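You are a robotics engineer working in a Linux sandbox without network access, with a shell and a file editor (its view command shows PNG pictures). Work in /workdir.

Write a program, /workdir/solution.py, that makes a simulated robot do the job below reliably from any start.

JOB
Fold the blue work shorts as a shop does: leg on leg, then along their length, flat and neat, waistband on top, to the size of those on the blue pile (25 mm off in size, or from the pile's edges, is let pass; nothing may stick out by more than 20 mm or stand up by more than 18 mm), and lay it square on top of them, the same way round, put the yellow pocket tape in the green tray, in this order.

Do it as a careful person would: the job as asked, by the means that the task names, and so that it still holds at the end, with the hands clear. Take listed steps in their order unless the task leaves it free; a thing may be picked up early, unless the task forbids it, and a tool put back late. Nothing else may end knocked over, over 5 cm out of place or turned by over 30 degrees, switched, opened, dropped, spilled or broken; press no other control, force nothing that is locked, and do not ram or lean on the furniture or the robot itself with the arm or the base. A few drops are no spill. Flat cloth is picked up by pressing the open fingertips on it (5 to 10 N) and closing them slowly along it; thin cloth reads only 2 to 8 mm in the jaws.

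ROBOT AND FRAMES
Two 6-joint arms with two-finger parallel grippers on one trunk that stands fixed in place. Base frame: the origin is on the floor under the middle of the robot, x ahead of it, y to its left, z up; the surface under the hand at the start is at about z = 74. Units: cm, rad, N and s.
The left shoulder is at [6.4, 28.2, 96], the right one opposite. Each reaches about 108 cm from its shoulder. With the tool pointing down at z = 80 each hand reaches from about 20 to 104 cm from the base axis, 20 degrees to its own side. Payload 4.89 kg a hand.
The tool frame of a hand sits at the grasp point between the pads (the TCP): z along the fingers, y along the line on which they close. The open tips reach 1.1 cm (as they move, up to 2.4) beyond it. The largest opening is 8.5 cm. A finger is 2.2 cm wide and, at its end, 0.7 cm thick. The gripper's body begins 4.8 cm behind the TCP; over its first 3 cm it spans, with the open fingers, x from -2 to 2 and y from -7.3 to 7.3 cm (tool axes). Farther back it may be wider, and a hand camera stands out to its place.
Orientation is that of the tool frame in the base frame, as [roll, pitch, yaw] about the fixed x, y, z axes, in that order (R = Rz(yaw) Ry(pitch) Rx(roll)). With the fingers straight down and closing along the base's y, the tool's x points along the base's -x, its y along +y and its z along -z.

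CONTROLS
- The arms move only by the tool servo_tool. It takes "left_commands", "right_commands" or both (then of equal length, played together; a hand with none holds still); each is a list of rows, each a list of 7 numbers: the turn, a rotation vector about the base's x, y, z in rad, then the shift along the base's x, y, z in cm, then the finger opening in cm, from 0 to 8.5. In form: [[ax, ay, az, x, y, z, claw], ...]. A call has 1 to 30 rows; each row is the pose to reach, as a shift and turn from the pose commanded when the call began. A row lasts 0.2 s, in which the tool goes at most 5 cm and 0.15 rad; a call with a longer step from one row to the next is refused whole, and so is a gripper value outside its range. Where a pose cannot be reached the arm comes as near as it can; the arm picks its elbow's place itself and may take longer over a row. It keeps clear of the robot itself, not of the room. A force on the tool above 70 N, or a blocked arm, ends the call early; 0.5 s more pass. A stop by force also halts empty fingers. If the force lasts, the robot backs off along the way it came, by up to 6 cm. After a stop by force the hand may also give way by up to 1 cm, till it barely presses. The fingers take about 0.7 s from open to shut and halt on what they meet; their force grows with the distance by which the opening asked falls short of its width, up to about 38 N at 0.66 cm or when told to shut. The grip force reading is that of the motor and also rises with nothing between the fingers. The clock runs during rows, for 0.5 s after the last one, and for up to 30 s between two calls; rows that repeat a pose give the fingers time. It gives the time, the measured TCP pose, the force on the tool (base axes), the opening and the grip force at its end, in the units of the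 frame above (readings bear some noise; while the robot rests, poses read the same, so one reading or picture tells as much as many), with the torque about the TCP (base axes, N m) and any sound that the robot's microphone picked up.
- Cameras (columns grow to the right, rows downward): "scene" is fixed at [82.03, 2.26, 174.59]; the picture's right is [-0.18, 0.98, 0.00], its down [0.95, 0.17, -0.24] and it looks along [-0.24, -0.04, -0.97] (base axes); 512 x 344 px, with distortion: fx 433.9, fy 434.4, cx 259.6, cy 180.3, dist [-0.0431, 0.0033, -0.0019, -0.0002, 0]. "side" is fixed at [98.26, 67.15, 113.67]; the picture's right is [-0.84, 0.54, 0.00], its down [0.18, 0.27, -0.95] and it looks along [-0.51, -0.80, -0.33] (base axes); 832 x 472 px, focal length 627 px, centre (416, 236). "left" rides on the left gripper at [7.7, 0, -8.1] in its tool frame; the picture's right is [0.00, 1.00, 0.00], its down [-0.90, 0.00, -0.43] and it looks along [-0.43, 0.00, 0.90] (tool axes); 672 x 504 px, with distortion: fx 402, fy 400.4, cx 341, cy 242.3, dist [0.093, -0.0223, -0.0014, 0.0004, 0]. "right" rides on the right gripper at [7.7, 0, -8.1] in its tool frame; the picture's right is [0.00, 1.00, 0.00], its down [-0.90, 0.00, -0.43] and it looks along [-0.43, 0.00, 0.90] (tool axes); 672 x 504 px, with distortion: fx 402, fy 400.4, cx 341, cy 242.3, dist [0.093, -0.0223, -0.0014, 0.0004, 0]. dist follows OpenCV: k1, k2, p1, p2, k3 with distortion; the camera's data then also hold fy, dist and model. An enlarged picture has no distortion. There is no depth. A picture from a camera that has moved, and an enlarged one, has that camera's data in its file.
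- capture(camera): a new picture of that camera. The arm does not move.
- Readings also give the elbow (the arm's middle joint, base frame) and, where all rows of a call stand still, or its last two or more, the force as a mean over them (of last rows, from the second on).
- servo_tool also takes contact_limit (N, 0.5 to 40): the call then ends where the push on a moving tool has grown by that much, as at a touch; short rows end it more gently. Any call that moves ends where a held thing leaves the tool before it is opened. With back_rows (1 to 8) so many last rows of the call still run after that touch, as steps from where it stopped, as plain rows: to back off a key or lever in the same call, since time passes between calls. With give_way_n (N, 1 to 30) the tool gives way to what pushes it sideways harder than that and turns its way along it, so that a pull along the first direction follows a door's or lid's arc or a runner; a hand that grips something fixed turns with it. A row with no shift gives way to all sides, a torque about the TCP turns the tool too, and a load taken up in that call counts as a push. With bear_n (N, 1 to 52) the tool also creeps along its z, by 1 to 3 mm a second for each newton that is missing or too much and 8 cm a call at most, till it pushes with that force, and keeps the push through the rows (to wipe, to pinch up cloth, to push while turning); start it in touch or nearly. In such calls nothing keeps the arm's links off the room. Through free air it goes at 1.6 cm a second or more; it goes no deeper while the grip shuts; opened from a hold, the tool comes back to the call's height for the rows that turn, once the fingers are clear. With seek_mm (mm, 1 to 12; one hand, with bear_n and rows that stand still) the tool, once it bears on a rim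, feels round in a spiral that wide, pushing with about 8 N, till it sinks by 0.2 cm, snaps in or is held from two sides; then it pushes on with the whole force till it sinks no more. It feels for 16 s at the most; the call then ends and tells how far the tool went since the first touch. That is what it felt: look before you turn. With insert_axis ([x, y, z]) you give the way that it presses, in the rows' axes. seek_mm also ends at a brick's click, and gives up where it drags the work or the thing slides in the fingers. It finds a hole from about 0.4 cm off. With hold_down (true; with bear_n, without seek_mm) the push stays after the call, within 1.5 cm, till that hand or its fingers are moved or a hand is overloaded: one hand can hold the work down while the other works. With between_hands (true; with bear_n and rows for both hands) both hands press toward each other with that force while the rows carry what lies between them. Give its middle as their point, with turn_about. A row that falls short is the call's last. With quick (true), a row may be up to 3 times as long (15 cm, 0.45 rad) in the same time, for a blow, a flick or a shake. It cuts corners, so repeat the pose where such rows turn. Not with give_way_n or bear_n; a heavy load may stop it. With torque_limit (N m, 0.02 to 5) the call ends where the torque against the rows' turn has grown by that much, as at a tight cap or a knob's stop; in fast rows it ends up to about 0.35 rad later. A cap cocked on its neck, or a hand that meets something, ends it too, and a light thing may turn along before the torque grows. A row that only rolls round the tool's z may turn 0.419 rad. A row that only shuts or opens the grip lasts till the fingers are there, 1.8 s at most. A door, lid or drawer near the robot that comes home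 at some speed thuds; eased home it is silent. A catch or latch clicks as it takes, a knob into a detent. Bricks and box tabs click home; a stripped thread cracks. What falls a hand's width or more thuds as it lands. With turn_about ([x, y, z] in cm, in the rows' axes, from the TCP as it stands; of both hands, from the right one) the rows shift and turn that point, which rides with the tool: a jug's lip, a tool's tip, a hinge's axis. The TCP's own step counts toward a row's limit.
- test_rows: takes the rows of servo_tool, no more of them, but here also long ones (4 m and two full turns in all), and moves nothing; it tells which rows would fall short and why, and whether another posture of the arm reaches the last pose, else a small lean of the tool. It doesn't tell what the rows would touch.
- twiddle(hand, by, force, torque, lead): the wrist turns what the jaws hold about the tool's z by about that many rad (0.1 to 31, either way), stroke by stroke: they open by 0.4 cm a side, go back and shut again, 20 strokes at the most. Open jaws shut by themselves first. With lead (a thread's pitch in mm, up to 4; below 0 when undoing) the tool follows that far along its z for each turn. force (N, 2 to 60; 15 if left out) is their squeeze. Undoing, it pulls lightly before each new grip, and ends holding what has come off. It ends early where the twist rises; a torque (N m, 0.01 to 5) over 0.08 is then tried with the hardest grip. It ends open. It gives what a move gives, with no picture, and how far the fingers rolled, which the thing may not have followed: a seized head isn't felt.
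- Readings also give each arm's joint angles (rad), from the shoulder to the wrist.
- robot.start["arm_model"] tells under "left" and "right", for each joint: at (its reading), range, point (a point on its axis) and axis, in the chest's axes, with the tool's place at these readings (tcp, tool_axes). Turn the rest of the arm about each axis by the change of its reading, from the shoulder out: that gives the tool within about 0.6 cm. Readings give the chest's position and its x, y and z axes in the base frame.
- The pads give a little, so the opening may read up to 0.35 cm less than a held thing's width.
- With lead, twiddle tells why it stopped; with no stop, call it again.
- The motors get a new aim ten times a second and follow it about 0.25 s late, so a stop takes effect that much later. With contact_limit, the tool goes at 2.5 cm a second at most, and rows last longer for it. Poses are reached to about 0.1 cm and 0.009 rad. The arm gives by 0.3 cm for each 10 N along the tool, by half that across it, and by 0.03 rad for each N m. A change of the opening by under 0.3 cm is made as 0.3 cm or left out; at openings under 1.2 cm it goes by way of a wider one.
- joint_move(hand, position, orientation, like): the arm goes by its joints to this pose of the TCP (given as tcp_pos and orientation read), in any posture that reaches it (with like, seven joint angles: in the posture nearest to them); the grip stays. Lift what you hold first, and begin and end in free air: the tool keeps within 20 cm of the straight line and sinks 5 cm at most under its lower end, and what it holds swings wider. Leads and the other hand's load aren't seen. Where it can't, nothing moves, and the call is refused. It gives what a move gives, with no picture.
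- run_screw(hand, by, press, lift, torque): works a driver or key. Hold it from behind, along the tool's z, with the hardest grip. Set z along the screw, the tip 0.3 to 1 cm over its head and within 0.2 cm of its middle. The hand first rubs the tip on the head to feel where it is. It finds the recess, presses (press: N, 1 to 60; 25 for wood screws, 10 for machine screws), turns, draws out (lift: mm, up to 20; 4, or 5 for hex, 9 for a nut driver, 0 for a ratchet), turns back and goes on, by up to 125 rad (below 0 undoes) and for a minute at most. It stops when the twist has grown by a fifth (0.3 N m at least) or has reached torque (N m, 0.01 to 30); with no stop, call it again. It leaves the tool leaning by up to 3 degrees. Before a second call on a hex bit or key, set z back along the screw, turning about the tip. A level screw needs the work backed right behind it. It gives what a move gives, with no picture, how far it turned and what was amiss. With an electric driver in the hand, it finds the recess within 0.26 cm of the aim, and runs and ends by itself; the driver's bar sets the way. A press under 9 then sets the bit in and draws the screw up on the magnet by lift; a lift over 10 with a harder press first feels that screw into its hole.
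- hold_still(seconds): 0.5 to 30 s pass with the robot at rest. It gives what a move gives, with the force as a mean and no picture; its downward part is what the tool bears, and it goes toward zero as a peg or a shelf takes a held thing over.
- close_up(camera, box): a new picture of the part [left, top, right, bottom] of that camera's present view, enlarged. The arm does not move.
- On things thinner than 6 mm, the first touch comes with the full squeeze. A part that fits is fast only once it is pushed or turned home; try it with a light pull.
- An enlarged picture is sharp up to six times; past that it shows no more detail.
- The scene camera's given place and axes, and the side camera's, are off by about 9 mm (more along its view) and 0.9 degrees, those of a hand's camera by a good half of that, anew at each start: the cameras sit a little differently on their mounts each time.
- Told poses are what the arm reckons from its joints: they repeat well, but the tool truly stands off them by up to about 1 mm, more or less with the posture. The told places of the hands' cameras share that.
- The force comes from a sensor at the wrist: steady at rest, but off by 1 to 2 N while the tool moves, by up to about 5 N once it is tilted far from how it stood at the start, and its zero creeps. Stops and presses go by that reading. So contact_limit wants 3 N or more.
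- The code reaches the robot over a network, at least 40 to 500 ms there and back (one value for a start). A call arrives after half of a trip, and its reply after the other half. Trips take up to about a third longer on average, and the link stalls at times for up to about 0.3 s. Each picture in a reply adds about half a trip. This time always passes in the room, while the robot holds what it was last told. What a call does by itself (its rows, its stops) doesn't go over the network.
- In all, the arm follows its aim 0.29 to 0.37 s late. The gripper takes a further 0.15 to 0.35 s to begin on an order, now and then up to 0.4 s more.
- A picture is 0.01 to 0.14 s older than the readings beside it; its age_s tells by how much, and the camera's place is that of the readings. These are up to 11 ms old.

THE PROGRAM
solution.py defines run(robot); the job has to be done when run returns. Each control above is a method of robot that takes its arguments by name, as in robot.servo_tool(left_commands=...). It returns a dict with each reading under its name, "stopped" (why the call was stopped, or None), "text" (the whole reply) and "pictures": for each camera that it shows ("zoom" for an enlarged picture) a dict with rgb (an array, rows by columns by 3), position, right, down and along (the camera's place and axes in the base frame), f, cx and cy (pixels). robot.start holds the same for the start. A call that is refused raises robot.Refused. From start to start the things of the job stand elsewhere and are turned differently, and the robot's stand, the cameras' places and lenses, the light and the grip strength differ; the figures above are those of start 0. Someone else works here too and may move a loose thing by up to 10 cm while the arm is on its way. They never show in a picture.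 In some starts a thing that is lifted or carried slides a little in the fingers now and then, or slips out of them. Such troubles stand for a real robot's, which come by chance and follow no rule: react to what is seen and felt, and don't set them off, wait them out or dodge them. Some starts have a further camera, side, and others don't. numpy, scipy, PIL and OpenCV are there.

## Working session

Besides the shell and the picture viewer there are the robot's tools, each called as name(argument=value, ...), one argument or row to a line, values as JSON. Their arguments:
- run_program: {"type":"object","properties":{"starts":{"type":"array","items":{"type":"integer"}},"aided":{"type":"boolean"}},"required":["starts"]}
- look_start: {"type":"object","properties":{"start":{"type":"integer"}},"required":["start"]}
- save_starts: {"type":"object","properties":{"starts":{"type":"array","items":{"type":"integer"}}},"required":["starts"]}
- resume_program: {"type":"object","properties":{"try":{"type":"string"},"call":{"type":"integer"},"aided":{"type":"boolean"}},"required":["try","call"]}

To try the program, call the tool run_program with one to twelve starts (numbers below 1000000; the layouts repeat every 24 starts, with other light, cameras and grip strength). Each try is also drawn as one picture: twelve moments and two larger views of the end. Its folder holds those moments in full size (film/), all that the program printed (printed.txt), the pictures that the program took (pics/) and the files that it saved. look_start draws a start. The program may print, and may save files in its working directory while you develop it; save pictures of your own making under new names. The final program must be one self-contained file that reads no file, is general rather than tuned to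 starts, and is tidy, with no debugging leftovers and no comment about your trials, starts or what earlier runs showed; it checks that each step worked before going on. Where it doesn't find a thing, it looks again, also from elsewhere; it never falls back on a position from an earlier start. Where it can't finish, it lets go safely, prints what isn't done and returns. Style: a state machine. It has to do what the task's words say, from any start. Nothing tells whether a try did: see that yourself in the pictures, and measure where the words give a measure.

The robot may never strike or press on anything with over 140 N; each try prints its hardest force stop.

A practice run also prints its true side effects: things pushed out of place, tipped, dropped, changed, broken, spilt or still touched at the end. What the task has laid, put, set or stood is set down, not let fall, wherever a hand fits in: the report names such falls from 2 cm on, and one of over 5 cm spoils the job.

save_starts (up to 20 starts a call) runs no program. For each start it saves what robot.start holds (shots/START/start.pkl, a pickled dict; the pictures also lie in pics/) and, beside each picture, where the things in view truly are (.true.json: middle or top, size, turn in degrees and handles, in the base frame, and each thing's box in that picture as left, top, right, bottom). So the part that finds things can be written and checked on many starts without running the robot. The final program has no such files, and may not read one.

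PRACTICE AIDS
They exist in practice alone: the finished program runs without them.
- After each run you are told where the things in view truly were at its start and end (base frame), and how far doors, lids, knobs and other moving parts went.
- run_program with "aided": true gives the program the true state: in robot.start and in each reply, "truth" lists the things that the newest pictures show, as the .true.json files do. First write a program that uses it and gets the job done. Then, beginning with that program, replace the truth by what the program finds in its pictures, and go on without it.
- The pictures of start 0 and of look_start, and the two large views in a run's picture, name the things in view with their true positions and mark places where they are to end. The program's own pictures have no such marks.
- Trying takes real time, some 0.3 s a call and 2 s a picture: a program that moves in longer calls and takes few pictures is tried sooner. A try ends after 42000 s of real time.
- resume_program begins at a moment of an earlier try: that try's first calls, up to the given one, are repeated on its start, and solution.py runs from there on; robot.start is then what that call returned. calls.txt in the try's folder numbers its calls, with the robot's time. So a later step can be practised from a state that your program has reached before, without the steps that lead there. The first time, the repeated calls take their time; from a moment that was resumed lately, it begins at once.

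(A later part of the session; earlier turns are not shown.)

```bash
cd /workdir; ls; ls dev | head -150; wc -l dev/core.py dev/job.py; cat /tmp/ed.py
```

```text
dev
pics
runs
shots
solution.py
start0
all.sh
c1.py
c2.py
chain.py
chain10.py
chain11.py
chain2.py
chain3.py
chain4.py
chain5.py
chain6.py
chain7.py
chain8.py
chain9.py
core.py
core_e11.py
core_e12.py
core_e13.py
core_e13a.py
core_e14.py
core_e15.py
core_e16.py
core_e17.py
core_e18.py
core_e4.py
core_e5.py
dbg.py
e1.py
e10.py
e11.py
e12.py
e13.py
e14.py
e15.py
e16.py
e17.py
e18.py
e2.py
e3.py
e4.py
e5.py
e6.py
f1.py
fz1.py
geo.py
ideal.py
job.py
job_e11.py
job_e12.py
job_e13.py
job_e13a.py
job_e14.py
job_e15.py
job_e16.py
job_e17.py
job_e18.py
kin.py
lib0.py
m1.png
m15.png
m2.png
m3.png
m9.png
maps.py
mk.sh
mk36.py
mock.py
mont.py
off.py
r1.py
r11.py
r12.py
r13.py
r14.py
r15.py
r16.py
r17.py
r18.py
r19.py
r2.py
r3.py
r4.py
r5.py
r6.py
s1.py
s10.py
s11.py
s12.py
s13.py
s14.py
s15.py
s16.py
s17.py
s18.py
s19.py
s2.py
s20.py
s21.py
s22.py
s23.py
s24.py
s25.py
s26.py
s27.py
s28.py
s3.py
s4.py
s5.py
s6.py
s7.py
s8.py
s9.py
six.sh
skills.py
skills_e4.py
skills_e5.py
t1.py
t2.py
t3.py
v1.py
v2.py
v3.py
w1.py
w2.py
w3.py
w4.py
w5.py
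w6.py
w7.py
x1.py
  728 dev/core.py
  944 dev/job.py
 1672 total
import re
def edit(path, pairs):
    s=open(path).read()
    for old,new in pairs:
        assert s.count(old)==1,(s.count(old),old)
        s=s.replace(old,new)
    open(path,'w').write(s)
def between(path,start,end,new):
    s=open(path).read(); assert s.count(start)==1,(s.count(start),start); i=s.index(start); j=s.index(end,i+len(start)) if end else len(s)
    open(path,'w').write(s[:i]+new+s[j:])
```

```bash
cd /workdir/dev; cat core.py
```

```text
"""Folds the work shorts onto their pile, then puts the pocket tape in the tray.

Lengths are in cm and angles in degrees, in the robot's base frame.
"""
from collections import Counter, namedtuple
from enum import Enum, auto
from itertools import product

import cv2
import numpy as np
from scipy.ndimage import map_coordinates
from scipy.optimize import least_squares
from scipy.spatial.transform import Rotation

HANDS = ("left", "right")
SIDE = {"left": 1.0, "right": -1.0}
OTHER = {"left": "right", "right": "left"}
TABLE_Z = 74.0
UP = np.array([0.0, 0.0, 1.0])
DOWN = np.diag([-1.0, 1.0, -1.0])
WIDE = 8.5
FINGERTIP = 2.4
HAND_CORNERS = np.array([(10.0, -2.0, -8.1), (10.0, 2.0, -8.1), *product((-2.0, 2.0), (-7.3, 7.3), (-4.8,))])

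WAIST, BAND, RISE, HIP, LENGTH = 37.6, 4.0, 28.7, 27.3, 46.5
HALF_SHORTS = np.array([(0.0, 0.0), (0.0, WAIST / 2), (-27.0, HIP), (-LENGTH, 29.7), (-LENGTH, 5.5), (-RISE, 0.0)])
HALF_WIDTHS = ((-2.0, 18.9), (-12.0, 22.8), (-21.0, 25.0))
TAPE_LABEL_Z = TABLE_Z + 2.6
TAPE_GRIP_Z = TABLE_Z + 2.5
TRAY_MIDDLE_Z = TABLE_Z + 1.2
TRAY_OUTLINE = np.array([(-7.0, -4.3), (7.0, -4.3), (7.0, 4.3), (-7.0, 4.3)])
PILE_SIZE = np.array([26.9, 30.6])
PILE_TOP = TABLE_Z + 3.2
PILE_OUTLINE = np.array([(0.0, -0.2), (26.9, 0.0), (26.9, 19.0), (23.0, 19.0), (19.4, 21.2), (19.4, 28.8),
                         (18.0, 28.9), (17.9, 30.4), (4.0, 29.0), (0.0, 27.3)])


# ---------------------------------------------------------------- geometry

def first(items):
    """The first item that is there, or None."""
    return next((item for item in items if item is not None), None)


def unit(v):
    v = np.asarray(v, float)
    return v / max(np.linalg.norm(v), 1e-9)


def dist(a, b):
    return float(np.linalg.norm(np.asarray(a, float) - b))


def mix(a, b, share):
    return a + share * (b - a)


def heading(v):
    return float(np.degrees(np.arctan2(v[1], v[0])))


def direction(degrees):
    return np.array([np.cos(np.radians(degrees)), np.sin(np.radians(degrees))])


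def left_of(v):
    return np.array([-v[1], v[0]])


def wrap(degrees, period=360.0):
    return (degrees + period / 2) % period - period / 2


def at(xy, z):
    return np.array([xy[0], xy[1], z], float)


def turn(axis, degrees):
    return Rotation.from_rotvec(unit(axis) * np.radians(degrees)).as_matrix()


def tool(yaw, tilt=0.0, towards=None):
    """Fingers down and turned by yaw, then their tips swung by tilt towards a heading."""
    axis = at(-left_of(direction(yaw if towards is None else towards)), 0.0)
    return turn(axis, tilt) @ turn(UP, yaw) @ DOWN


def finger_reach(opening):
    """How far the fingertips stand beyond the TCP."""
    return FINGERTIP - 0.017 * opening ** 2


class Arm:
    """Closed-form reach and link positions of one arm."""

    OFFSET, UPPER, FORE, WRIST, TOOL = 13.3, 42.5, 39.2, 10.0, 24.2

    def __init__(self, start, hand):
        self.side = SIDE[hand]
        self.base = np.add(start["arm_model"][hand]["point"][0], start["chest position"])

    def azimuth(self, pos):
        d = np.asarray(pos[:2], float) - self.base[:2]
        return heading(d) + self.side * np.degrees(np.arcsin(self.OFFSET / max(np.linalg.norm(d), 14.0)))

    def wrist(self, pos, rot):
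        centre = pos - self.TOOL * rot[:, 2]
        normal = at(left_of(direction(self.azimuth(centre))), 0.0)
        axis = unit(np.cross(rot[:, 2], normal))
        return centre, normal, axis, centre - self.WRIST * axis + self.side * self.OFFSET * normal

    def roll(self, pose):
        """How far the last joint is turned from the middle of its range."""
        axis = self.wrist(pose.pos, pose.rot)[2]
        return heading((-axis @ pose.rot[:, 0], axis @ pose.rot[:, 1]))

    def reaches(self, pos, rot, spare=1.5):
        _, normal, axis, wrist = self.wrist(pos, rot)
        return (17.0 < dist(wrist, self.base) < self.UPPER + self.FORE - spare
                and abs(normal @ rot[:, 2]) < 0.9 and axis @ rot[:, 0] < 0.9)

    def within(self, pos, rot, spare=1.5):
        """The place, drawn in or out as far as the reach asks."""
        to_base = (self.base - pos)[:2]
        step = at(unit(to_base) * np.sign(np.linalg.norm(to_base) - 55.0), 0.0)
        return next((pos + k * step for k in range(13) if self.reaches(pos + k * step, rot, spare)), pos)

    def leaning_path(self, tips, rot, spare=1.5):
        """Poses with the shut fingertips at the tips, all swung out or in from rot as little as the reach asks.

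        A pose is raised a little where the hand's body would touch the table.
        """
        axis = at(-left_of(direction(self.azimuth(tips[-1]))), 0.0)
        for tilt in sorted(np.arange(-50.0, 100.0, 2.5), key=abs):
            leaned = turn(axis, tilt) @ rot
            places = np.array(tips) - FINGERTIP * leaned[:, 2]
            raised = np.maximum(TABLE_Z + 0.8 - places[:, 2] - (HAND_CORNERS @ leaned[2]).min(), 0.0)
            places[:, 2] += raised
            if leaned[2, 2] < 0.2 and raised.max() < 4.5 and all(self.reaches(pos, leaned, spare) for pos in places[::-1]):
                return [Pose(pos, leaned) for pos in places]
        return None

    def leaning(self, tip, rot):
        return first(self.leaning_path([tip], rot) or [])

    def spheres(self, pos, rot):
        """Centres and radii of balls that cover the arm and its hand."""
        centre, normal, axis, wrist = self.wrist(pos, rot)
        line, span = unit(wrist - self.base), dist(wrist, self.base)
        along = (self.UPPER ** 2 - self.FORE ** 2 + span ** 2) / (2 * span)
        elbow = self.base + along * line + np.sqrt(max(self.UPPER ** 2 - along ** 2, 0)) * np.cross(line, normal)
        inward = -self.side * self.OFFSET * normal
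        links = [(self.base + inward, elbow + inward, 7.5), (elbow + inward, elbow, 7.5), (elbow, wrist, 6.5),
                 (wrist, wrist + inward, 6.5), (wrist + inward - 3 * axis, centre, 6.5),
                 (centre - 3 * rot[:, 2], pos - 12 * rot[:, 2], 6.0),
                 (pos + rot @ [0, -5, -7], pos + rot @ [0, 5, -7], 4.0),
                 (pos + rot @ [0, -4, -1], pos + rot @ [0, 4, -1], 3.0),
                 (pos + rot @ [4, 0, -12], pos + rot @ [8, 0, -9], 4.0)]
        parts = [np.linspace([*a, r], [*b, r], int(dist(a, b) / 3) + 2) for a, b, r in links]
        return np.vstack(parts)


# ---------------------------------------------------------------- motion

class Trouble(Exception):
    """A step did not go as planned; the state machine decides how to go on."""


class Pose(namedtuple("Pose", "pos rot grip", defaults=(None, None, None))):

    @property
    def tip(self):
        return self.pos + FINGERTIP * self.rot[:, 2]


class Move:
    """Rows of 0.2 s for one or both hands, put together leg by leg and then played."""

    def __init__(self, body):
        self.body = body
        self.rows = [dict(body.aim)]
        self.hands = set()

    def end(self, hand):
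        return self.rows[-1][hand]

    def to(self, goals, step=4.5, rows=1, smooth=False):
        """A leg to the goals, as straight as the reach allows; what a goal leaves out stays as it is."""
        legs = {}
        for hand, goal in goals.items():
            start = self.end(hand)
            shift = np.zeros(3) if goal.pos is None else goal.pos - start.pos
            spin = np.zeros(3) if goal.rot is None else Rotation.from_matrix(goal.rot @ start.rot.T).as_rotvec()
            legs[hand] = start, shift, spin, 0.0 if goal.grip is None else goal.grip - start.grip
            rows = max(rows, np.linalg.norm(shift) / step, np.linalg.norm(spin) / (0.03 * max(step, 4.5)))
        count = int(np.ceil(rows * (1.5 if smooth else 1.0) - 1e-6))
        for s in np.arange(1, count + 1) / count:
            s = s * s * (3 - 2 * s) if smooth else s
            row = dict(self.rows[-1])
            for hand, (start, shift, spin, widen) in legs.items():
                pos, rot = start.pos + s * shift, Rotation.from_rotvec(s * spin).as_matrix() @ start.rot
                row[hand] = Pose(self.body.arm[hand].within(pos, rot, 0.5) if s < 1.0 else pos, rot, start.grip + s * widen)
            self.rows.append(row)
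        self.hands.update(goals)
        return self

    def shift(self, hands, by, grip=None, **pace):
        return self.to({h: Pose(self.end(h).pos + by, None, grip) for h in hands}, **pace)

    def wait(self, hands, rows, grip=None):
        """Stays in place but for a hair's breadth, as rows that stand still would each wait for the fingers."""
        for row in range(rows):
            self.to({h: Pose(self.end(h).pos + (0.12 * (-1) ** row, 0.0, 0.0), None,
                             None if grip is None else mix(self.end(h).grip, grip, 1 / (rows - row))) for h in hands})
        return self

    def run(self, **options):
        stopped = self.play(**options)
        if stopped:
            raise Trouble(stopped)

    def play(self, **options):
        """Returns why the robot stopped early, or None."""
        body, todo = self.body, self.rows[1:]
        while todo:
            rows = {h: np.array([self.command(body.aim[h], row[h]) for row in todo[:30]]) for h in self.hands}
            turned = np.max([np.linalg.norm(r[:, :3], axis=1) for r in rows.values()], axis=0)
            count = max(int(np.cumprod(turned < 2.0).sum()), 1)
            steps = np.vstack([np.diff(r[:count], axis=0, prepend=0.0) for r in rows.values()])
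            quick = np.linalg.norm(steps[:, 3:6], axis=1).max() > 4.98 or np.linalg.norm(steps[:, :3], axis=1).max() > 0.149
            commands = {h + "_commands": np.round(r[:count], 4).tolist() for h, r in rows.items()}
            body.state = body.robot.servo_tool(**commands, **options, **({"quick": True} if quick else {}))
            last, todo = todo[count - 1], todo[count:]
            for hand in self.hands:
                body.aim[hand] = Pose(body.pos(hand), body.rot(hand), last[hand].grip)
            if body.state["stopped"]:
                return body.state["stopped"]
            if any(dist(body.pos(h), last[h].pos) > 2.5 or dist(body.rot(h), last[h].rot) > 0.12 for h in self.hands):
                return "an arm fell short"
        return None

    @staticmethod
    def command(base, pose):
        return [*Rotation.from_matrix(pose.rot @ base.rot.T).as_rotvec(), *(pose.pos - base.pos), np.clip(pose.grip, 0.0, WIDE)]


class Body:
    """The robot's two hands: where they are, and what they see."""

    CAMERA = np.array([7.7, 0.0, -8.1])
    SIGHT = 21.0

    def __init__(self, robot):
        self.robot = robot
        self.state = robot.start
        self.arm = {h: Arm(robot.start, h) for h in HANDS}
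        self.mounting = {}
        self.aim = {h: Pose(self.pos(h), self.rot(h), WIDE if self.opening(h) > 1.6 else 0.0) for h in HANDS}

    def pos(self, hand):
        return np.array(self.state[hand + "_tcp_pos"], float)

    def rot(self, hand):
        return Rotation.from_euler("xyz", self.state[hand + "_orientation"]).as_matrix()

    def opening(self, hand):
        return self.state[hand + "_opening"]

    def move(self):
        return Move(self)

    def gap(self, poses):
        """The least distance between the two arms."""
        a, b = (self.arm[h].spheres(poses[h].pos, poses[h].rot) for h in HANDS)
        return float((np.linalg.norm(a[:, None, :3] - b[:, :3], axis=2) - a[:, None, 3] - b[:, 3]).min())

    def viewpoint(self, hand, target, distance, yaw=None):
        """The most upright pose from which the camera sees a place on the table clear of the fingers."""
        arm = self.arm[hand]
        azimuth = arm.azimuth(target)
        side = at(left_of(direction(azimuth if yaw is None else yaw)), 0.0)
        for slant in np.radians(sorted(np.arange(-40.0, 70.0, 4.0), key=lambda s: abs(s - 1.0))):
            sight = at(np.sin(slant) * direction(azimuth), -np.cos(slant))
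            y = unit(side - (side @ sight) * sight)
            z = turn(y, self.SIGHT) @ sight
            rot = np.column_stack([np.cross(y, z), y, z])
            pos = at(target, TABLE_Z) - distance * sight - rot @ self.CAMERA
            if arm.reaches(pos, rot):
                return Pose(pos, rot, WIDE)
        raise Trouble("no view of that place")

    def capture(self, camera):
        """A picture, with the parts that the robot itself hides marked."""
        pic = remounted(self.robot.capture(camera=camera)["pictures"][camera], self.mounting.get(camera, np.zeros(6)))
        hidden = robot_mask(pic, camera, {h: (self.arm[h], self.pos(h), self.rot(h), self.opening(h)) for h in HANDS})
        return {**pic, "camera": camera, "hidden": hidden}


# ---------------------------------------------------------------- pictures

def camera_axes(pic):
    return np.array([pic["right"], pic["down"], pic["along"]], float).T


def remounted(pic, error):
    """The picture with its camera shifted and turned by the error, in the camera's own axes."""
    axes = camera_axes(pic)
    right, down, along = (axes @ Rotation.from_rotvec(error[3:], degrees=True).as_matrix()).T
    return {**pic, "position": pic["position"] + axes @ error[:3], "right": right, "down": down, "along": along}


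def mounting_error(sightings):
    """The camera's error that makes its sightings of one mark agree, and the worst miss that is left."""
    def misses(x):
        found = []
        for pic, point in sightings:
            moved = remounted(pic, x[:6])
            ray = camera_axes(moved) @ camera_axes(pic).T @ (point - pic["position"])
            found.append((moved["position"] + ray * (point[2] - moved["position"][2]) / ray[2])[:2] - x[6:])
        return np.ravel(found)

    fit = least_squares(lambda x: np.r_[misses(x) / 0.15, x[:6] / 0.5], np.r_[np.zeros(6), sightings[-1][1][:2]]).x
    return fit[:6], np.abs(misses(fit)).max()


def project(pic, points):
    d = np.asarray(points, np.float32) - np.float32(pic["position"])
    depth = d @ np.float32(pic["along"])
    safe = np.maximum(depth, 0.5)
    x, y = d @ np.float32(pic["right"]) / safe, d @ np.float32(pic["down"]) / safe
    k1, k2, p1, p2, _ = pic.get("dist", np.zeros(5))
    r2 = np.minimum(x * x + y * y, 1.5)
    gain = 1 + r2 * (k1 + r2 * k2)
    u = pic["cx"] + pic["f"] * (x * gain + 2 * p1 * x * y + p2 * (r2 + 2 * x * x))
    v = pic["cy"] + pic.get("fy", pic["f"]) * (y * gain + 2 * p2 * x * y + p1 * (r2 + 2 * y * y))
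    return np.stack([u, v], -1).astype(np.float32), depth


def robot_mask(pic, camera, hands):
    mask = np.zeros(pic["rgb"].shape[:2], np.uint8)
    for hand, (arm, pos, rot, opening) in hands.items():
        if hand == camera:
            for side in (-1, 1):
                inner, end = opening / 2 - 0.5, finger_reach(opening) + 0.3
                finger = [(x, side * y, z) for x in (-1.65, 1.65) for y, z in
                          ((inner, end), (inner + 2.0, end), (inner + 4.1, -3.5), (inner - 0.6, -5.0), (inner + 4.1, -5.0))]
                pixels, _ = project(pic, pos + np.array(finger) @ rot.T)
                cv2.fillConvexPoly(mask, cv2.convexHull(pixels.astype(np.int32)), 1)
< truncated lines 349-432 >
...      self.light = colour[..., 0]
        self.green = colour[..., 1] - colour[..., 0]
        self.blue = colour[..., 2] - colour[..., 0]
        grey = np.log(cv2.GaussianBlur(pic["rgb"].astype(np.float32).sum(2), (0, 0), 0.7) + 10.0)
        self.grey = cv2.GaussianBlur(cv2.remap(grey, pixels, None, cv2.INTER_LINEAR), (0, 0), 0.8)

    def table(self):
        return self.seen & (self.light > -0.42) & (np.abs(self.blue) < 0.12) & (np.abs(self.green) < 0.07)

    def cloth(self):
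        return (self.seen & (self.blue - 0.2 * self.light > 0.3) & (self.blue > -0.1) & (self.light < -0.3)
                & (self.green < 0.72 * self.blue + 0.08))

    def yellow(self):
        return self.seen & (self.blue < -0.55) & (self.green < 0.1) & (self.green > -0.4) & (self.light > -0.9)

    def tray(self):
        return self.seen & (self.green > 0.4) & (self.green - self.blue > 0.3)


def cloth_in(views):
    """Cells that some view shows as cloth and none as bare table."""
    return np.any([v.cloth() for v in views], axis=0) & ~np.any([v.table() for v in views], axis=0)


def best_span(values):
    """First and last index of the run with the largest sum."""
    total = np.r_[0.0, np.cumsum(values)]
    last = int(np.argmax(total - np.minimum.accumulate(total)))
    return int(np.argmin(total[:last + 1])), last


def best_path(gain, bend):
    """For each row the column of the path that gathers the most gain, where a step sideways costs bend."""
    total, steps = gain[0], []
    for row in gain[1:]:
        ways = np.array([np.r_[-np.inf, total[:-1]] - bend, total, np.r_[total[1:], -np.inf] - bend])
        total = ways.max(0) + row
        steps.append(ways.argmax(0) - 1)
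    path = [int(total.argmax())]
    for step in steps[::-1]:
        path.insert(0, path[0] + step[path[0]])
    return np.arange(len(gain)), np.array(path)


class Table:
    """The rectangle of the table top; inward points from its near edge to its far edge."""

    def __init__(self, views):
        votes = np.zeros(Grid.SHAPE, np.float32)
        for v in views:
            plain = v.table()
            votes += np.where(plain, np.clip(1.4 + 5 * v.light, -0.3, 1), np.where(v.cloth() | v.tray(), -0.05, -1.0)) * v.seen
        votes = np.clip(votes, -1, 1) - 0.02
        parts = Grid.blobs(Grid.morph(votes > 0.5, cv2.MORPH_OPEN, 1.5), 1500.0)
        if not parts:
            raise Trouble("the table is not in view")
        (cx, cy), (w, h), angle = cv2.minAreaRect(Grid.outline(parts[0]).astype(np.float32))
        angle += 90.0 if w > h else 0.0
        angle += 180.0 if direction(angle) @ (cx, cy) < 0 else 0.0
        fits = [self.fit(votes, np.array([cx, cy]), angle + change) for change in np.arange(-6.0, 6.1, 0.5)]
        _, self.yaw, self.middle, self.half = max(fits, key=lambda f: f[0])
        self.yaw = wrap(self.yaw)
        self.inward = direction(self.yaw)
        self.across = left_of(self.inward)
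        self.mask = self.clearance(Grid.XY) > 0.0

    @staticmethod
    def fit(votes, middle, yaw):
        steps = np.arange(-80.0, 80.0, 0.5)
        axes = np.array([direction(yaw), left_of(direction(yaw))])
        cut = Grid.read(votes, middle + steps[:, None, None] * axes[0] + steps[None, :, None] * axes[1])
        rows, cols = (130, 190), (90, 230)
        for _ in range(3):
            rows = best_span(cut[:, cols[0]:cols[1]].sum(1))
            cols = best_span(cut[rows[0]:rows[1]].sum(0))
        spans = np.array([rows, cols]) * 0.5 - 80.25
        return cut[rows[0]:rows[1], cols[0]:cols[1]].sum(), yaw, middle + spans.mean(1) @ axes, np.diff(spans)[:, 0] / 2

    def clearance(self, xy):
        """How far a point lies inside the nearest edge."""
        d = np.asarray(xy) - self.middle
        return np.minimum(self.half[0] - np.abs(d @ self.inward), self.half[1] - np.abs(d @ self.across))


def inward_at(mask, point, radius=5.0):
    inside = Grid.XY[mask]
    return unit(inside[np.linalg.norm(inside - point, axis=1) < radius].mean(0) - point)


def corners(mask, radius=4.0):
    """Convex corners of an outline, the sharpest first, as (tip, inward direction, opening angle)."""
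    size = 2 * int(radius / Grid.CELL) + 1
    disc = cv2.getStructuringElement(cv2.MORPH_ELLIPSE, (size, size)).astype(np.float32)
    line = Grid.outline(mask)
    angle = 360.0 * Grid.read(cv2.filter2D(mask.astype(np.float32), -1, disc / disc.sum()), line)
    found = []
    for k in np.argsort(angle):
        if angle[k] > 150.0:
            break
        if all(dist(line[k], tip) > 1.5 * radius for tip, _, _ in found):
            found.append((line[k], inward_at(mask, line[k]), float(angle[k])))
    return found


class Frame:
    """Axes of a thing on the table: a runs along its length, b to the right of that."""

    def __init__(self, origin, yaw):
        self.origin, self.yaw = np.asarray(origin, float), yaw
        self.a = direction(yaw)
        self.b = -left_of(self.a)

    def place(self, ab):
        return self.origin + np.asarray(ab, float) @ np.array([self.a, self.b])

    def local(self, xy):
        return (np.asarray(xy) - self.origin) @ np.array([self.a, self.b]).T

    def moved(self, ab):
        return Frame(self.place(ab), self.yaw)

    def along(self, points, weights=None):
        """The frame shifted sideways and turned so that its a axis runs through the points."""
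        slope, offset = np.polyfit(*self.local(points).T, 1, w=weights)
        return Frame(self.place((0.0, offset)), self.yaw - np.degrees(np.arctan(slope)))


def patch(a_range, b_range, count=8):
    return np.array([(a, b) for a in np.linspace(*a_range, count) for b in np.linspace(*b_range, count)])


def line_between(start, end, spacing=0.5):
    return np.linspace(start, end, int(dist(start, end) / spacing) + 2)


def along_outline(polygon, spacing=1.0):
    return np.vstack([line_between(p, q, spacing)[:-1] for p, q in zip(polygon, np.roll(polygon, -1, axis=0))])


def whole_part(view, mask, table, least, most):
    """The largest part of the mask on the table, if its area is right and all of it is in the picture."""
    parts = Grid.blobs(Grid.morph(mask & (table.clearance(Grid.XY) > -1.0), cv2.MORPH_CLOSE, 0.5), least)
    return next((part for part in parts if Grid.area(part) < most and view.seen[Grid.morph(part, cv2.MORPH_DILATE, 0.5)].all()), None)


def find_tape(pic, table):
    view = TopView(pic, TAPE_LABEL_Z, table.mask)
    part = whole_part(view, view.yellow(), table, 8.0, 50.0)
    if part is None or table.clearance(Grid.XY[part].mean(0)) < 1.0 or np.ptp(Grid.XY[part], axis=0).max() > 10.0:
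        return None
    label = part & (view.light < -0.7) & (view.blue > -0.3)
    return Frame(Grid.XY[label if Grid.area(label) > 2.0 else part].mean(0), table.yaw)


def find_tray(pic, table):
    view = TopView(pic, TRAY_MIDDLE_Z, table.mask)
    part = whole_part(view, view.tray(), table, 70.0, 250.0)
    if part is None:
        return None
    middle, (w, h), angle = cv2.minAreaRect(Grid.outline(part).astype(np.float32))
    return Frame(middle, angle + (90.0 if h > w else 0.0))


def find_pile(pics, table):
    """The pile's frame, from the corner where its fold meets its straight side."""
    views = [TopView(pic, PILE_TOP - 0.6, table.mask) for pic in pics]
    cloth = Grid.morph(cloth_in(views) & (table.clearance(Grid.XY) > -2.0), cv2.MORPH_CLOSE, 0.5)
    votes = (cloth.astype(np.float32) - (np.any([v.table() for v in views], axis=0) & ~cloth))[::4, ::4]
    middle, best = PILE_SIZE / 2, (-np.inf,)
    for yaw in range(0, 360, 6):
        shape = np.round(Frame((25, 25), yaw).place(PILE_OUTLINE - middle) * 16).astype(np.int32)
        inside = cv2.fillPoly(np.zeros((51, 51), np.uint8), [shape], 1, shift=4)
        ring = cv2.dilate(inside, np.ones((5, 5), np.uint8)) - inside
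        score = cv2.filter2D(votes, -1, (inside / inside.sum() - ring / ring.sum()).astype(np.float32) / 2)
        cell = np.unravel_index(np.argmax(score), score.shape)
        best = max(best, (score[cell], yaw, *Grid.XY[::4, ::4][cell]))
    if best[0] < 0.7:
        return None
    outside, rim = Grid.outside(cloth), along_outline(PILE_OUTLINE) - middle
    start = np.array(best[1:])
    fit = least_squares(lambda p: outside(Frame(p[1:] + start[1:] - 10.0, p[0] + start[0] - 10.0).place(rim)), [10.0] * 3,
                        loss="cauchy", f_scale=0.5, diff_step=0.01).x + start - 10.0
    return Frame(fit[1:], wrap(fit[0])).moved(-middle)


def far_edge(pic, pile, table):
    """How far the cloth reaches ahead, in lanes along the pile's length; NaN in lanes that are hidden."""
    view, ahead = TopView(pic, PILE_TOP, table.mask), np.arange(22.0, 40.0, 0.25)
    lanes = pile.place(np.dstack(np.meshgrid(ahead, np.arange(4.0, 14.1))))
    cloth, bare = Grid.read(view.cloth(), lanes) & (table.clearance(lanes) > 1.0), Grid.read(view.seen & ~view.cloth(), lanes)
    ends = [best_span(lane)[1] for lane in cloth * 1.0 - bare]
    return np.array([ahead[end - 1] if end and lane[end:end + 6].any() else np.nan for end, lane in zip(ends, bare | (table.clearance(lanes) < 1.0))])


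def stack_fault(pic, pile, table):
    """What is amiss with the shorts on the pile, or None."""
    view = TopView(pic, PILE_TOP + 0.8, table.mask)
    shape = Grid.fill(pile.place(PILE_OUTLINE))
    cloth = Grid.morph(view.cloth() & (table.clearance(Grid.XY) > 1.5), cv2.MORPH_OPEN, 0.5)
    stack = first(part for part in Grid.blobs(cloth, 300.0) if (part & shape).any())
    if stack is None:
        raise Trouble("the pile is not in view")
    if np.max(np.abs(pile.local(Grid.XY[stack]) - PILE_SIZE / 2) - PILE_SIZE / 2) > 2.5 or Grid.depth(~shape)[stack].max() > 3.5:
        return "the shorts stick out over the pile"
    grey = Grid.sample(view.grey, pile.place(np.dstack(np.meshgrid(np.arange(3.25, 25.3, 0.25), np.arange(2.5, 15.6, 0.5)))))
    ridge = np.clip(grey[:, 3:-3] - np.maximum(grey[:, :-6], grey[:, 6:]), -0.05, 0.2)
    return "a fold runs across the top of the shorts" if ridge[best_path(ridge, 0.004)].mean() > 0.07 else None


class Shorts:
    """The shorts as they lie on the table, seen from above."""

    def __init__(self, views, mask):
        self.views, self.mask = views, mask
        self.outside = Grid.outside(mask)
        self.outline = Grid.outline(mask)
        self.middle = Grid.XY[mask].mean(0)
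        self.area = Grid.area(mask)
        self.seen = np.any([view.seen for view in views], axis=0)

    def all_in_view(self, table):
        rim = Grid.morph(self.mask, cv2.MORPH_DILATE, 1.0) & ~self.mask & table.mask
        return bool(rim.any() and self.seen[rim].mean() > 0.95)

    def edge(self, start, way, most):
        """How far one goes from start before leaving the cloth."""
        steps = np.arange(0.0, most, 0.1)
        inside = self.outside(start + steps[:, None] * way) < 0.0
        return most if inside.all() else float(steps[np.argmin(inside)])

    def farthest(self, way):
        return self.outline[np.argmax(self.outline @ way)]

    def two_corners(self, frame, flare):
        """The left and the right corner of the end that the frame points to; with more flare, ones farther to the sides."""
        return [self.farthest(frame.a - SIDE[h] * flare * frame.b) for h in HANDS]

    def notch(self, start, end):
        """How far the cloth's edge recedes from the line between two points."""
        return float(self.outside(line_between(mix(start, end, 0.25), mix(start, end, 0.75))).max())

    def trace(self, frame, length, stray):
        """Follows a stitched line back from the frame's origin; gives its points and how plain each is."""
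        strip = frame.place(np.dstack(np.meshgrid(-np.arange(0.0, length, 0.5), np.arange(-stray - 0.5, stray + 0.51, 0.25), indexing="ij")))
        gain = 0.0
        for view in self.views:
            grey = Grid.sample(view.grey, strip)
            valley = np.minimum(grey[:, :-4], grey[:, 4:]) - grey[:, 2:-2]
            faint = np.maximum(grey[:, :-4], grey[:, 4:]) - grey[:, 2:-2] < 0.2
            gain = np.maximum(gain, np.clip((valley - 0.008) / 0.018, 0.0, 1.4) * faint * Grid.read(view.seen, strip[:, 2:-2]))
        path = best_path(gain, 0.3)
        return strip[:, 2:-2][path], np.minimum(gain[path], 1.0)

    def centre_seam(self, guess):
        """The frame at the waist's end of the centre seam, and the crotch, of shorts that lie with their waist where the guess points."""
        for _ in range(2):
            left, right = self.two_corners(guess, 0.5)
            guess = Frame(mix(left, right, 0.5), heading(left - right) - 90.0)
        across = np.arange(-8.0, 8.1, 0.25)
        depths = np.array([15.0 + self.edge(guess.place((-15.0, b)), -guess.a, 25.0) for b in across])
        seam = Frame(guess.origin, heading(guess.origin - guess.place((-depths.min(), across[depths < depths.min() + 0.8].mean()))))
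        points, plain = self.trace(seam.moved((-5.5, 0.0)), 20.0, 4.0)
        if plain.mean() > 0.6:
            seam = seam.along(points, plain + 0.01)
        top, crotch = (seam.place((start + way * self.edge(seam.place((start, 0.0)), way * seam.a, 20.0), 0.0)) for start, way in ((-8.0, 1.0), (-18.0, -1.0)))
        return Frame(top, seam.yaw), crotch

    def widths(self, seam):
        """By how much each half is wider than a flat one, from the waist down to the hip."""
        return np.array([[8.0 + self.edge(seam.place((a, 8.0 * side)), side * seam.b, 26.0) - width
                          for a, width in HALF_WIDTHS] for side in (-1.0, 1.0)])

    def band(self, seam):
        """How far the waistband's stitching lies from the waist's edge: less than its depth where it is tucked under."""
        points, plain = self.trace(Frame(seam.place((-4.5, -14.0)), seam.yaw + 90.0), 28.0, 3.5)
        return float(-np.median(seam.local(points[14:-14])[:, 0])) if plain.mean() > 0.5 else BAND

    def doubled(self, guess):
        """The frame at the waist's end of the fold of shorts that lie leg on leg."""
        frame = guess
        for _ in range(2):
            starts = frame.place([(a, 10.0) for a in np.arange(-26.0, -3.9, 1.0)])
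            frame = frame.along([start - self.edge(start, -frame.b, 16.0) * frame.b for start in starts])
        ahead = np.median([self.edge(frame.place((-10.0, b)), frame.a, 18.0) for b in np.arange(2.0, 14.0)])
        return frame.moved((ahead - 10.0, 0.0))

    def lacks(self, polygon, table):
        """How far the cloth falls short of a shape's outline, where that lies on the table."""
        rim = along_outline(polygon)
        rim = rim[(table.clearance(rim) > 1.5) & Grid.read(self.seen, rim)]
        return float(self.outside(rim).max()) if len(rim) else np.inf

    def beyond(self, polygon):
        """How far the cloth sticks out of a shape, and where."""
        out = Grid.read(Grid.depth(~Grid.fill(polygon)), self.outline)
        return float(out.max()), self.outline[np.argmax(out)]
```

```bash
cd /workdir/dev; sed -n 345,436p core.py
```

```text
                finger = [(x, side * y, z) for x in (-1.65, 1.65) for y, z in
                          ((inner, end), (inner + 2.0, end), (inner + 4.1, -3.5), (inner - 0.6, -5.0), (inner + 4.1, -5.0))]
                pixels, _ = project(pic, pos + np.array(finger) @ rot.T)
                cv2.fillConvexPoly(mask, cv2.convexHull(pixels.astype(np.int32)), 1)
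        else:
            balls = arm.spheres(pos, rot)
            for pixel, depth, radius in zip(*project(pic, balls[:, :3]), balls[:, 3]):
                if depth > 8.0:
                    cv2.circle(mask, (int(pixel[0]), int(pixel[1])), int(1.15 * pic["f"] * radius / depth), 1, -1)
    return mask.astype(bool)


class Grid:
    """Square cells over the table's plane: columns run along x, rows along y."""

    CELL = 0.25
    ORIGIN = np.array([5.0, -80.0])
    SHAPE = (660, 540)
    XY = ORIGIN + CELL * np.dstack(np.meshgrid(np.arange(SHAPE[1]), np.arange(SHAPE[0])))

    @classmethod
    def cells(cls, xy):
        return np.round((np.asarray(xy) - cls.ORIGIN) / cls.CELL).astype(np.int32)

    @classmethod
    def fill(cls, polygon):
        return cv2.fillPoly(np.zeros(cls.SHAPE, np.uint8), [cls.cells(polygon)], 1).astype(bool)

    @classmethod
    def read(cls, image, xy):
        c = cls.cells(xy)
        return image[np.clip(c[..., 1], 0, cls.SHAPE[0] - 1), np.clip(c[..., 0], 0, cls.SHAPE[1] - 1)]

    @classmethod
    def sample(cls, image, xy):
        cells = (np.reshape(xy, (-1, 2)) - cls.ORIGIN) / cls.CELL
        return map_coordinates(image, cells.T[::-1], order=1, mode="nearest").reshape(np.shape(xy)[:-1])

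    @classmethod
    def morph(cls, mask, operation, radius):
        size = 2 * int(round(radius / cls.CELL)) + 1
        disc = cv2.getStructuringElement(cv2.MORPH_ELLIPSE, (size, size))
        return cv2.morphologyEx(mask.astype(np.uint8), operation, disc).astype(bool)

    @classmethod
    def depth(cls, mask):
        """How far each cell lies inside the mask."""
        return cls.CELL * cv2.distanceTransform(mask.astype(np.uint8), cv2.DIST_L2, 5)

    @classmethod
    def outside(cls, mask):
        """A function that gives how far points lie outside the mask; inside, it is below zero."""
        field = cls.depth(~mask) - cls.depth(mask)
        return lambda xy: cls.sample(field, xy)

    @classmethod
    def area(cls, mask):
        return float(mask.sum()) * cls.CELL ** 2

    @classmethod
    def blobs(cls, mask, least):
        """Connected parts of at least that area, the largest first, with their holes filled."""
        found, _ = cv2.findContours(mask.astype(np.uint8), cv2.RETR_EXTERNAL, cv2.CHAIN_APPROX_SIMPLE)
        found = sorted((c for c in found if cv2.contourArea(c) * cls.CELL ** 2 >= least), key=cv2.contourArea, reverse=True)
        return [cv2.fillPoly(np.zeros(cls.SHAPE, np.uint8), [c], 1).astype(bool) for c in found]

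    @classmethod
    def outline(cls, mask):
        found, _ = cv2.findContours(mask.astype(np.uint8), cv2.RETR_EXTERNAL, cv2.CHAIN_APPROX_NONE)
        return cls.ORIGIN + cls.CELL * max(found, key=cv2.contourArea)[:, 0]


class TopView:
    """A picture laid onto a level plane, with its colours taken relative to the table's."""

    def __init__(self, pic, z=TABLE_Z, table=None):
        pixels, depth = project(pic, np.dstack([Grid.XY, np.full(Grid.SHAPE, z)]))
        rgb = cv2.remap(pic["rgb"], pixels, None, cv2.INTER_LINEAR)
        free = np.uint8(~pic["hidden"])
        free[:2] = free[-2:] = free[:, :2] = free[:, -2:] = 0
        self.seen = cv2.remap(free, pixels, None, cv2.INTER_NEAREST).astype(bool) & (depth > 1.0)
        colour = np.log(cv2.GaussianBlur(rgb.astype(np.float32), (0, 0), 0.8) + 3.0)
        where = self.seen if table is None else self.seen & table
        samples = colour[where][::7] if where.sum() > 700 else colour.reshape(-1, 3)[::7]
        warm = 2 * samples[:, 0] - samples[:, 2]
        white = np.median(samples[warm >= np.percentile(warm, 85)], axis=0)
        colour -= white
        self.light = colour[..., 0]
        self.green = colour[..., 1] - colour[..., 0]
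        self.blue = colour[..., 2] - colour[..., 0]
        grey = np.log(cv2.GaussianBlur(pic["rgb"].astype(np.float32).sum(2), (0, 0), 0.7) + 10.0)
        self.grey = cv2.GaussianBlur(cv2.remap(grey, pixels, None, cv2.INTER_LINEAR), (0, 0), 0.8)
```

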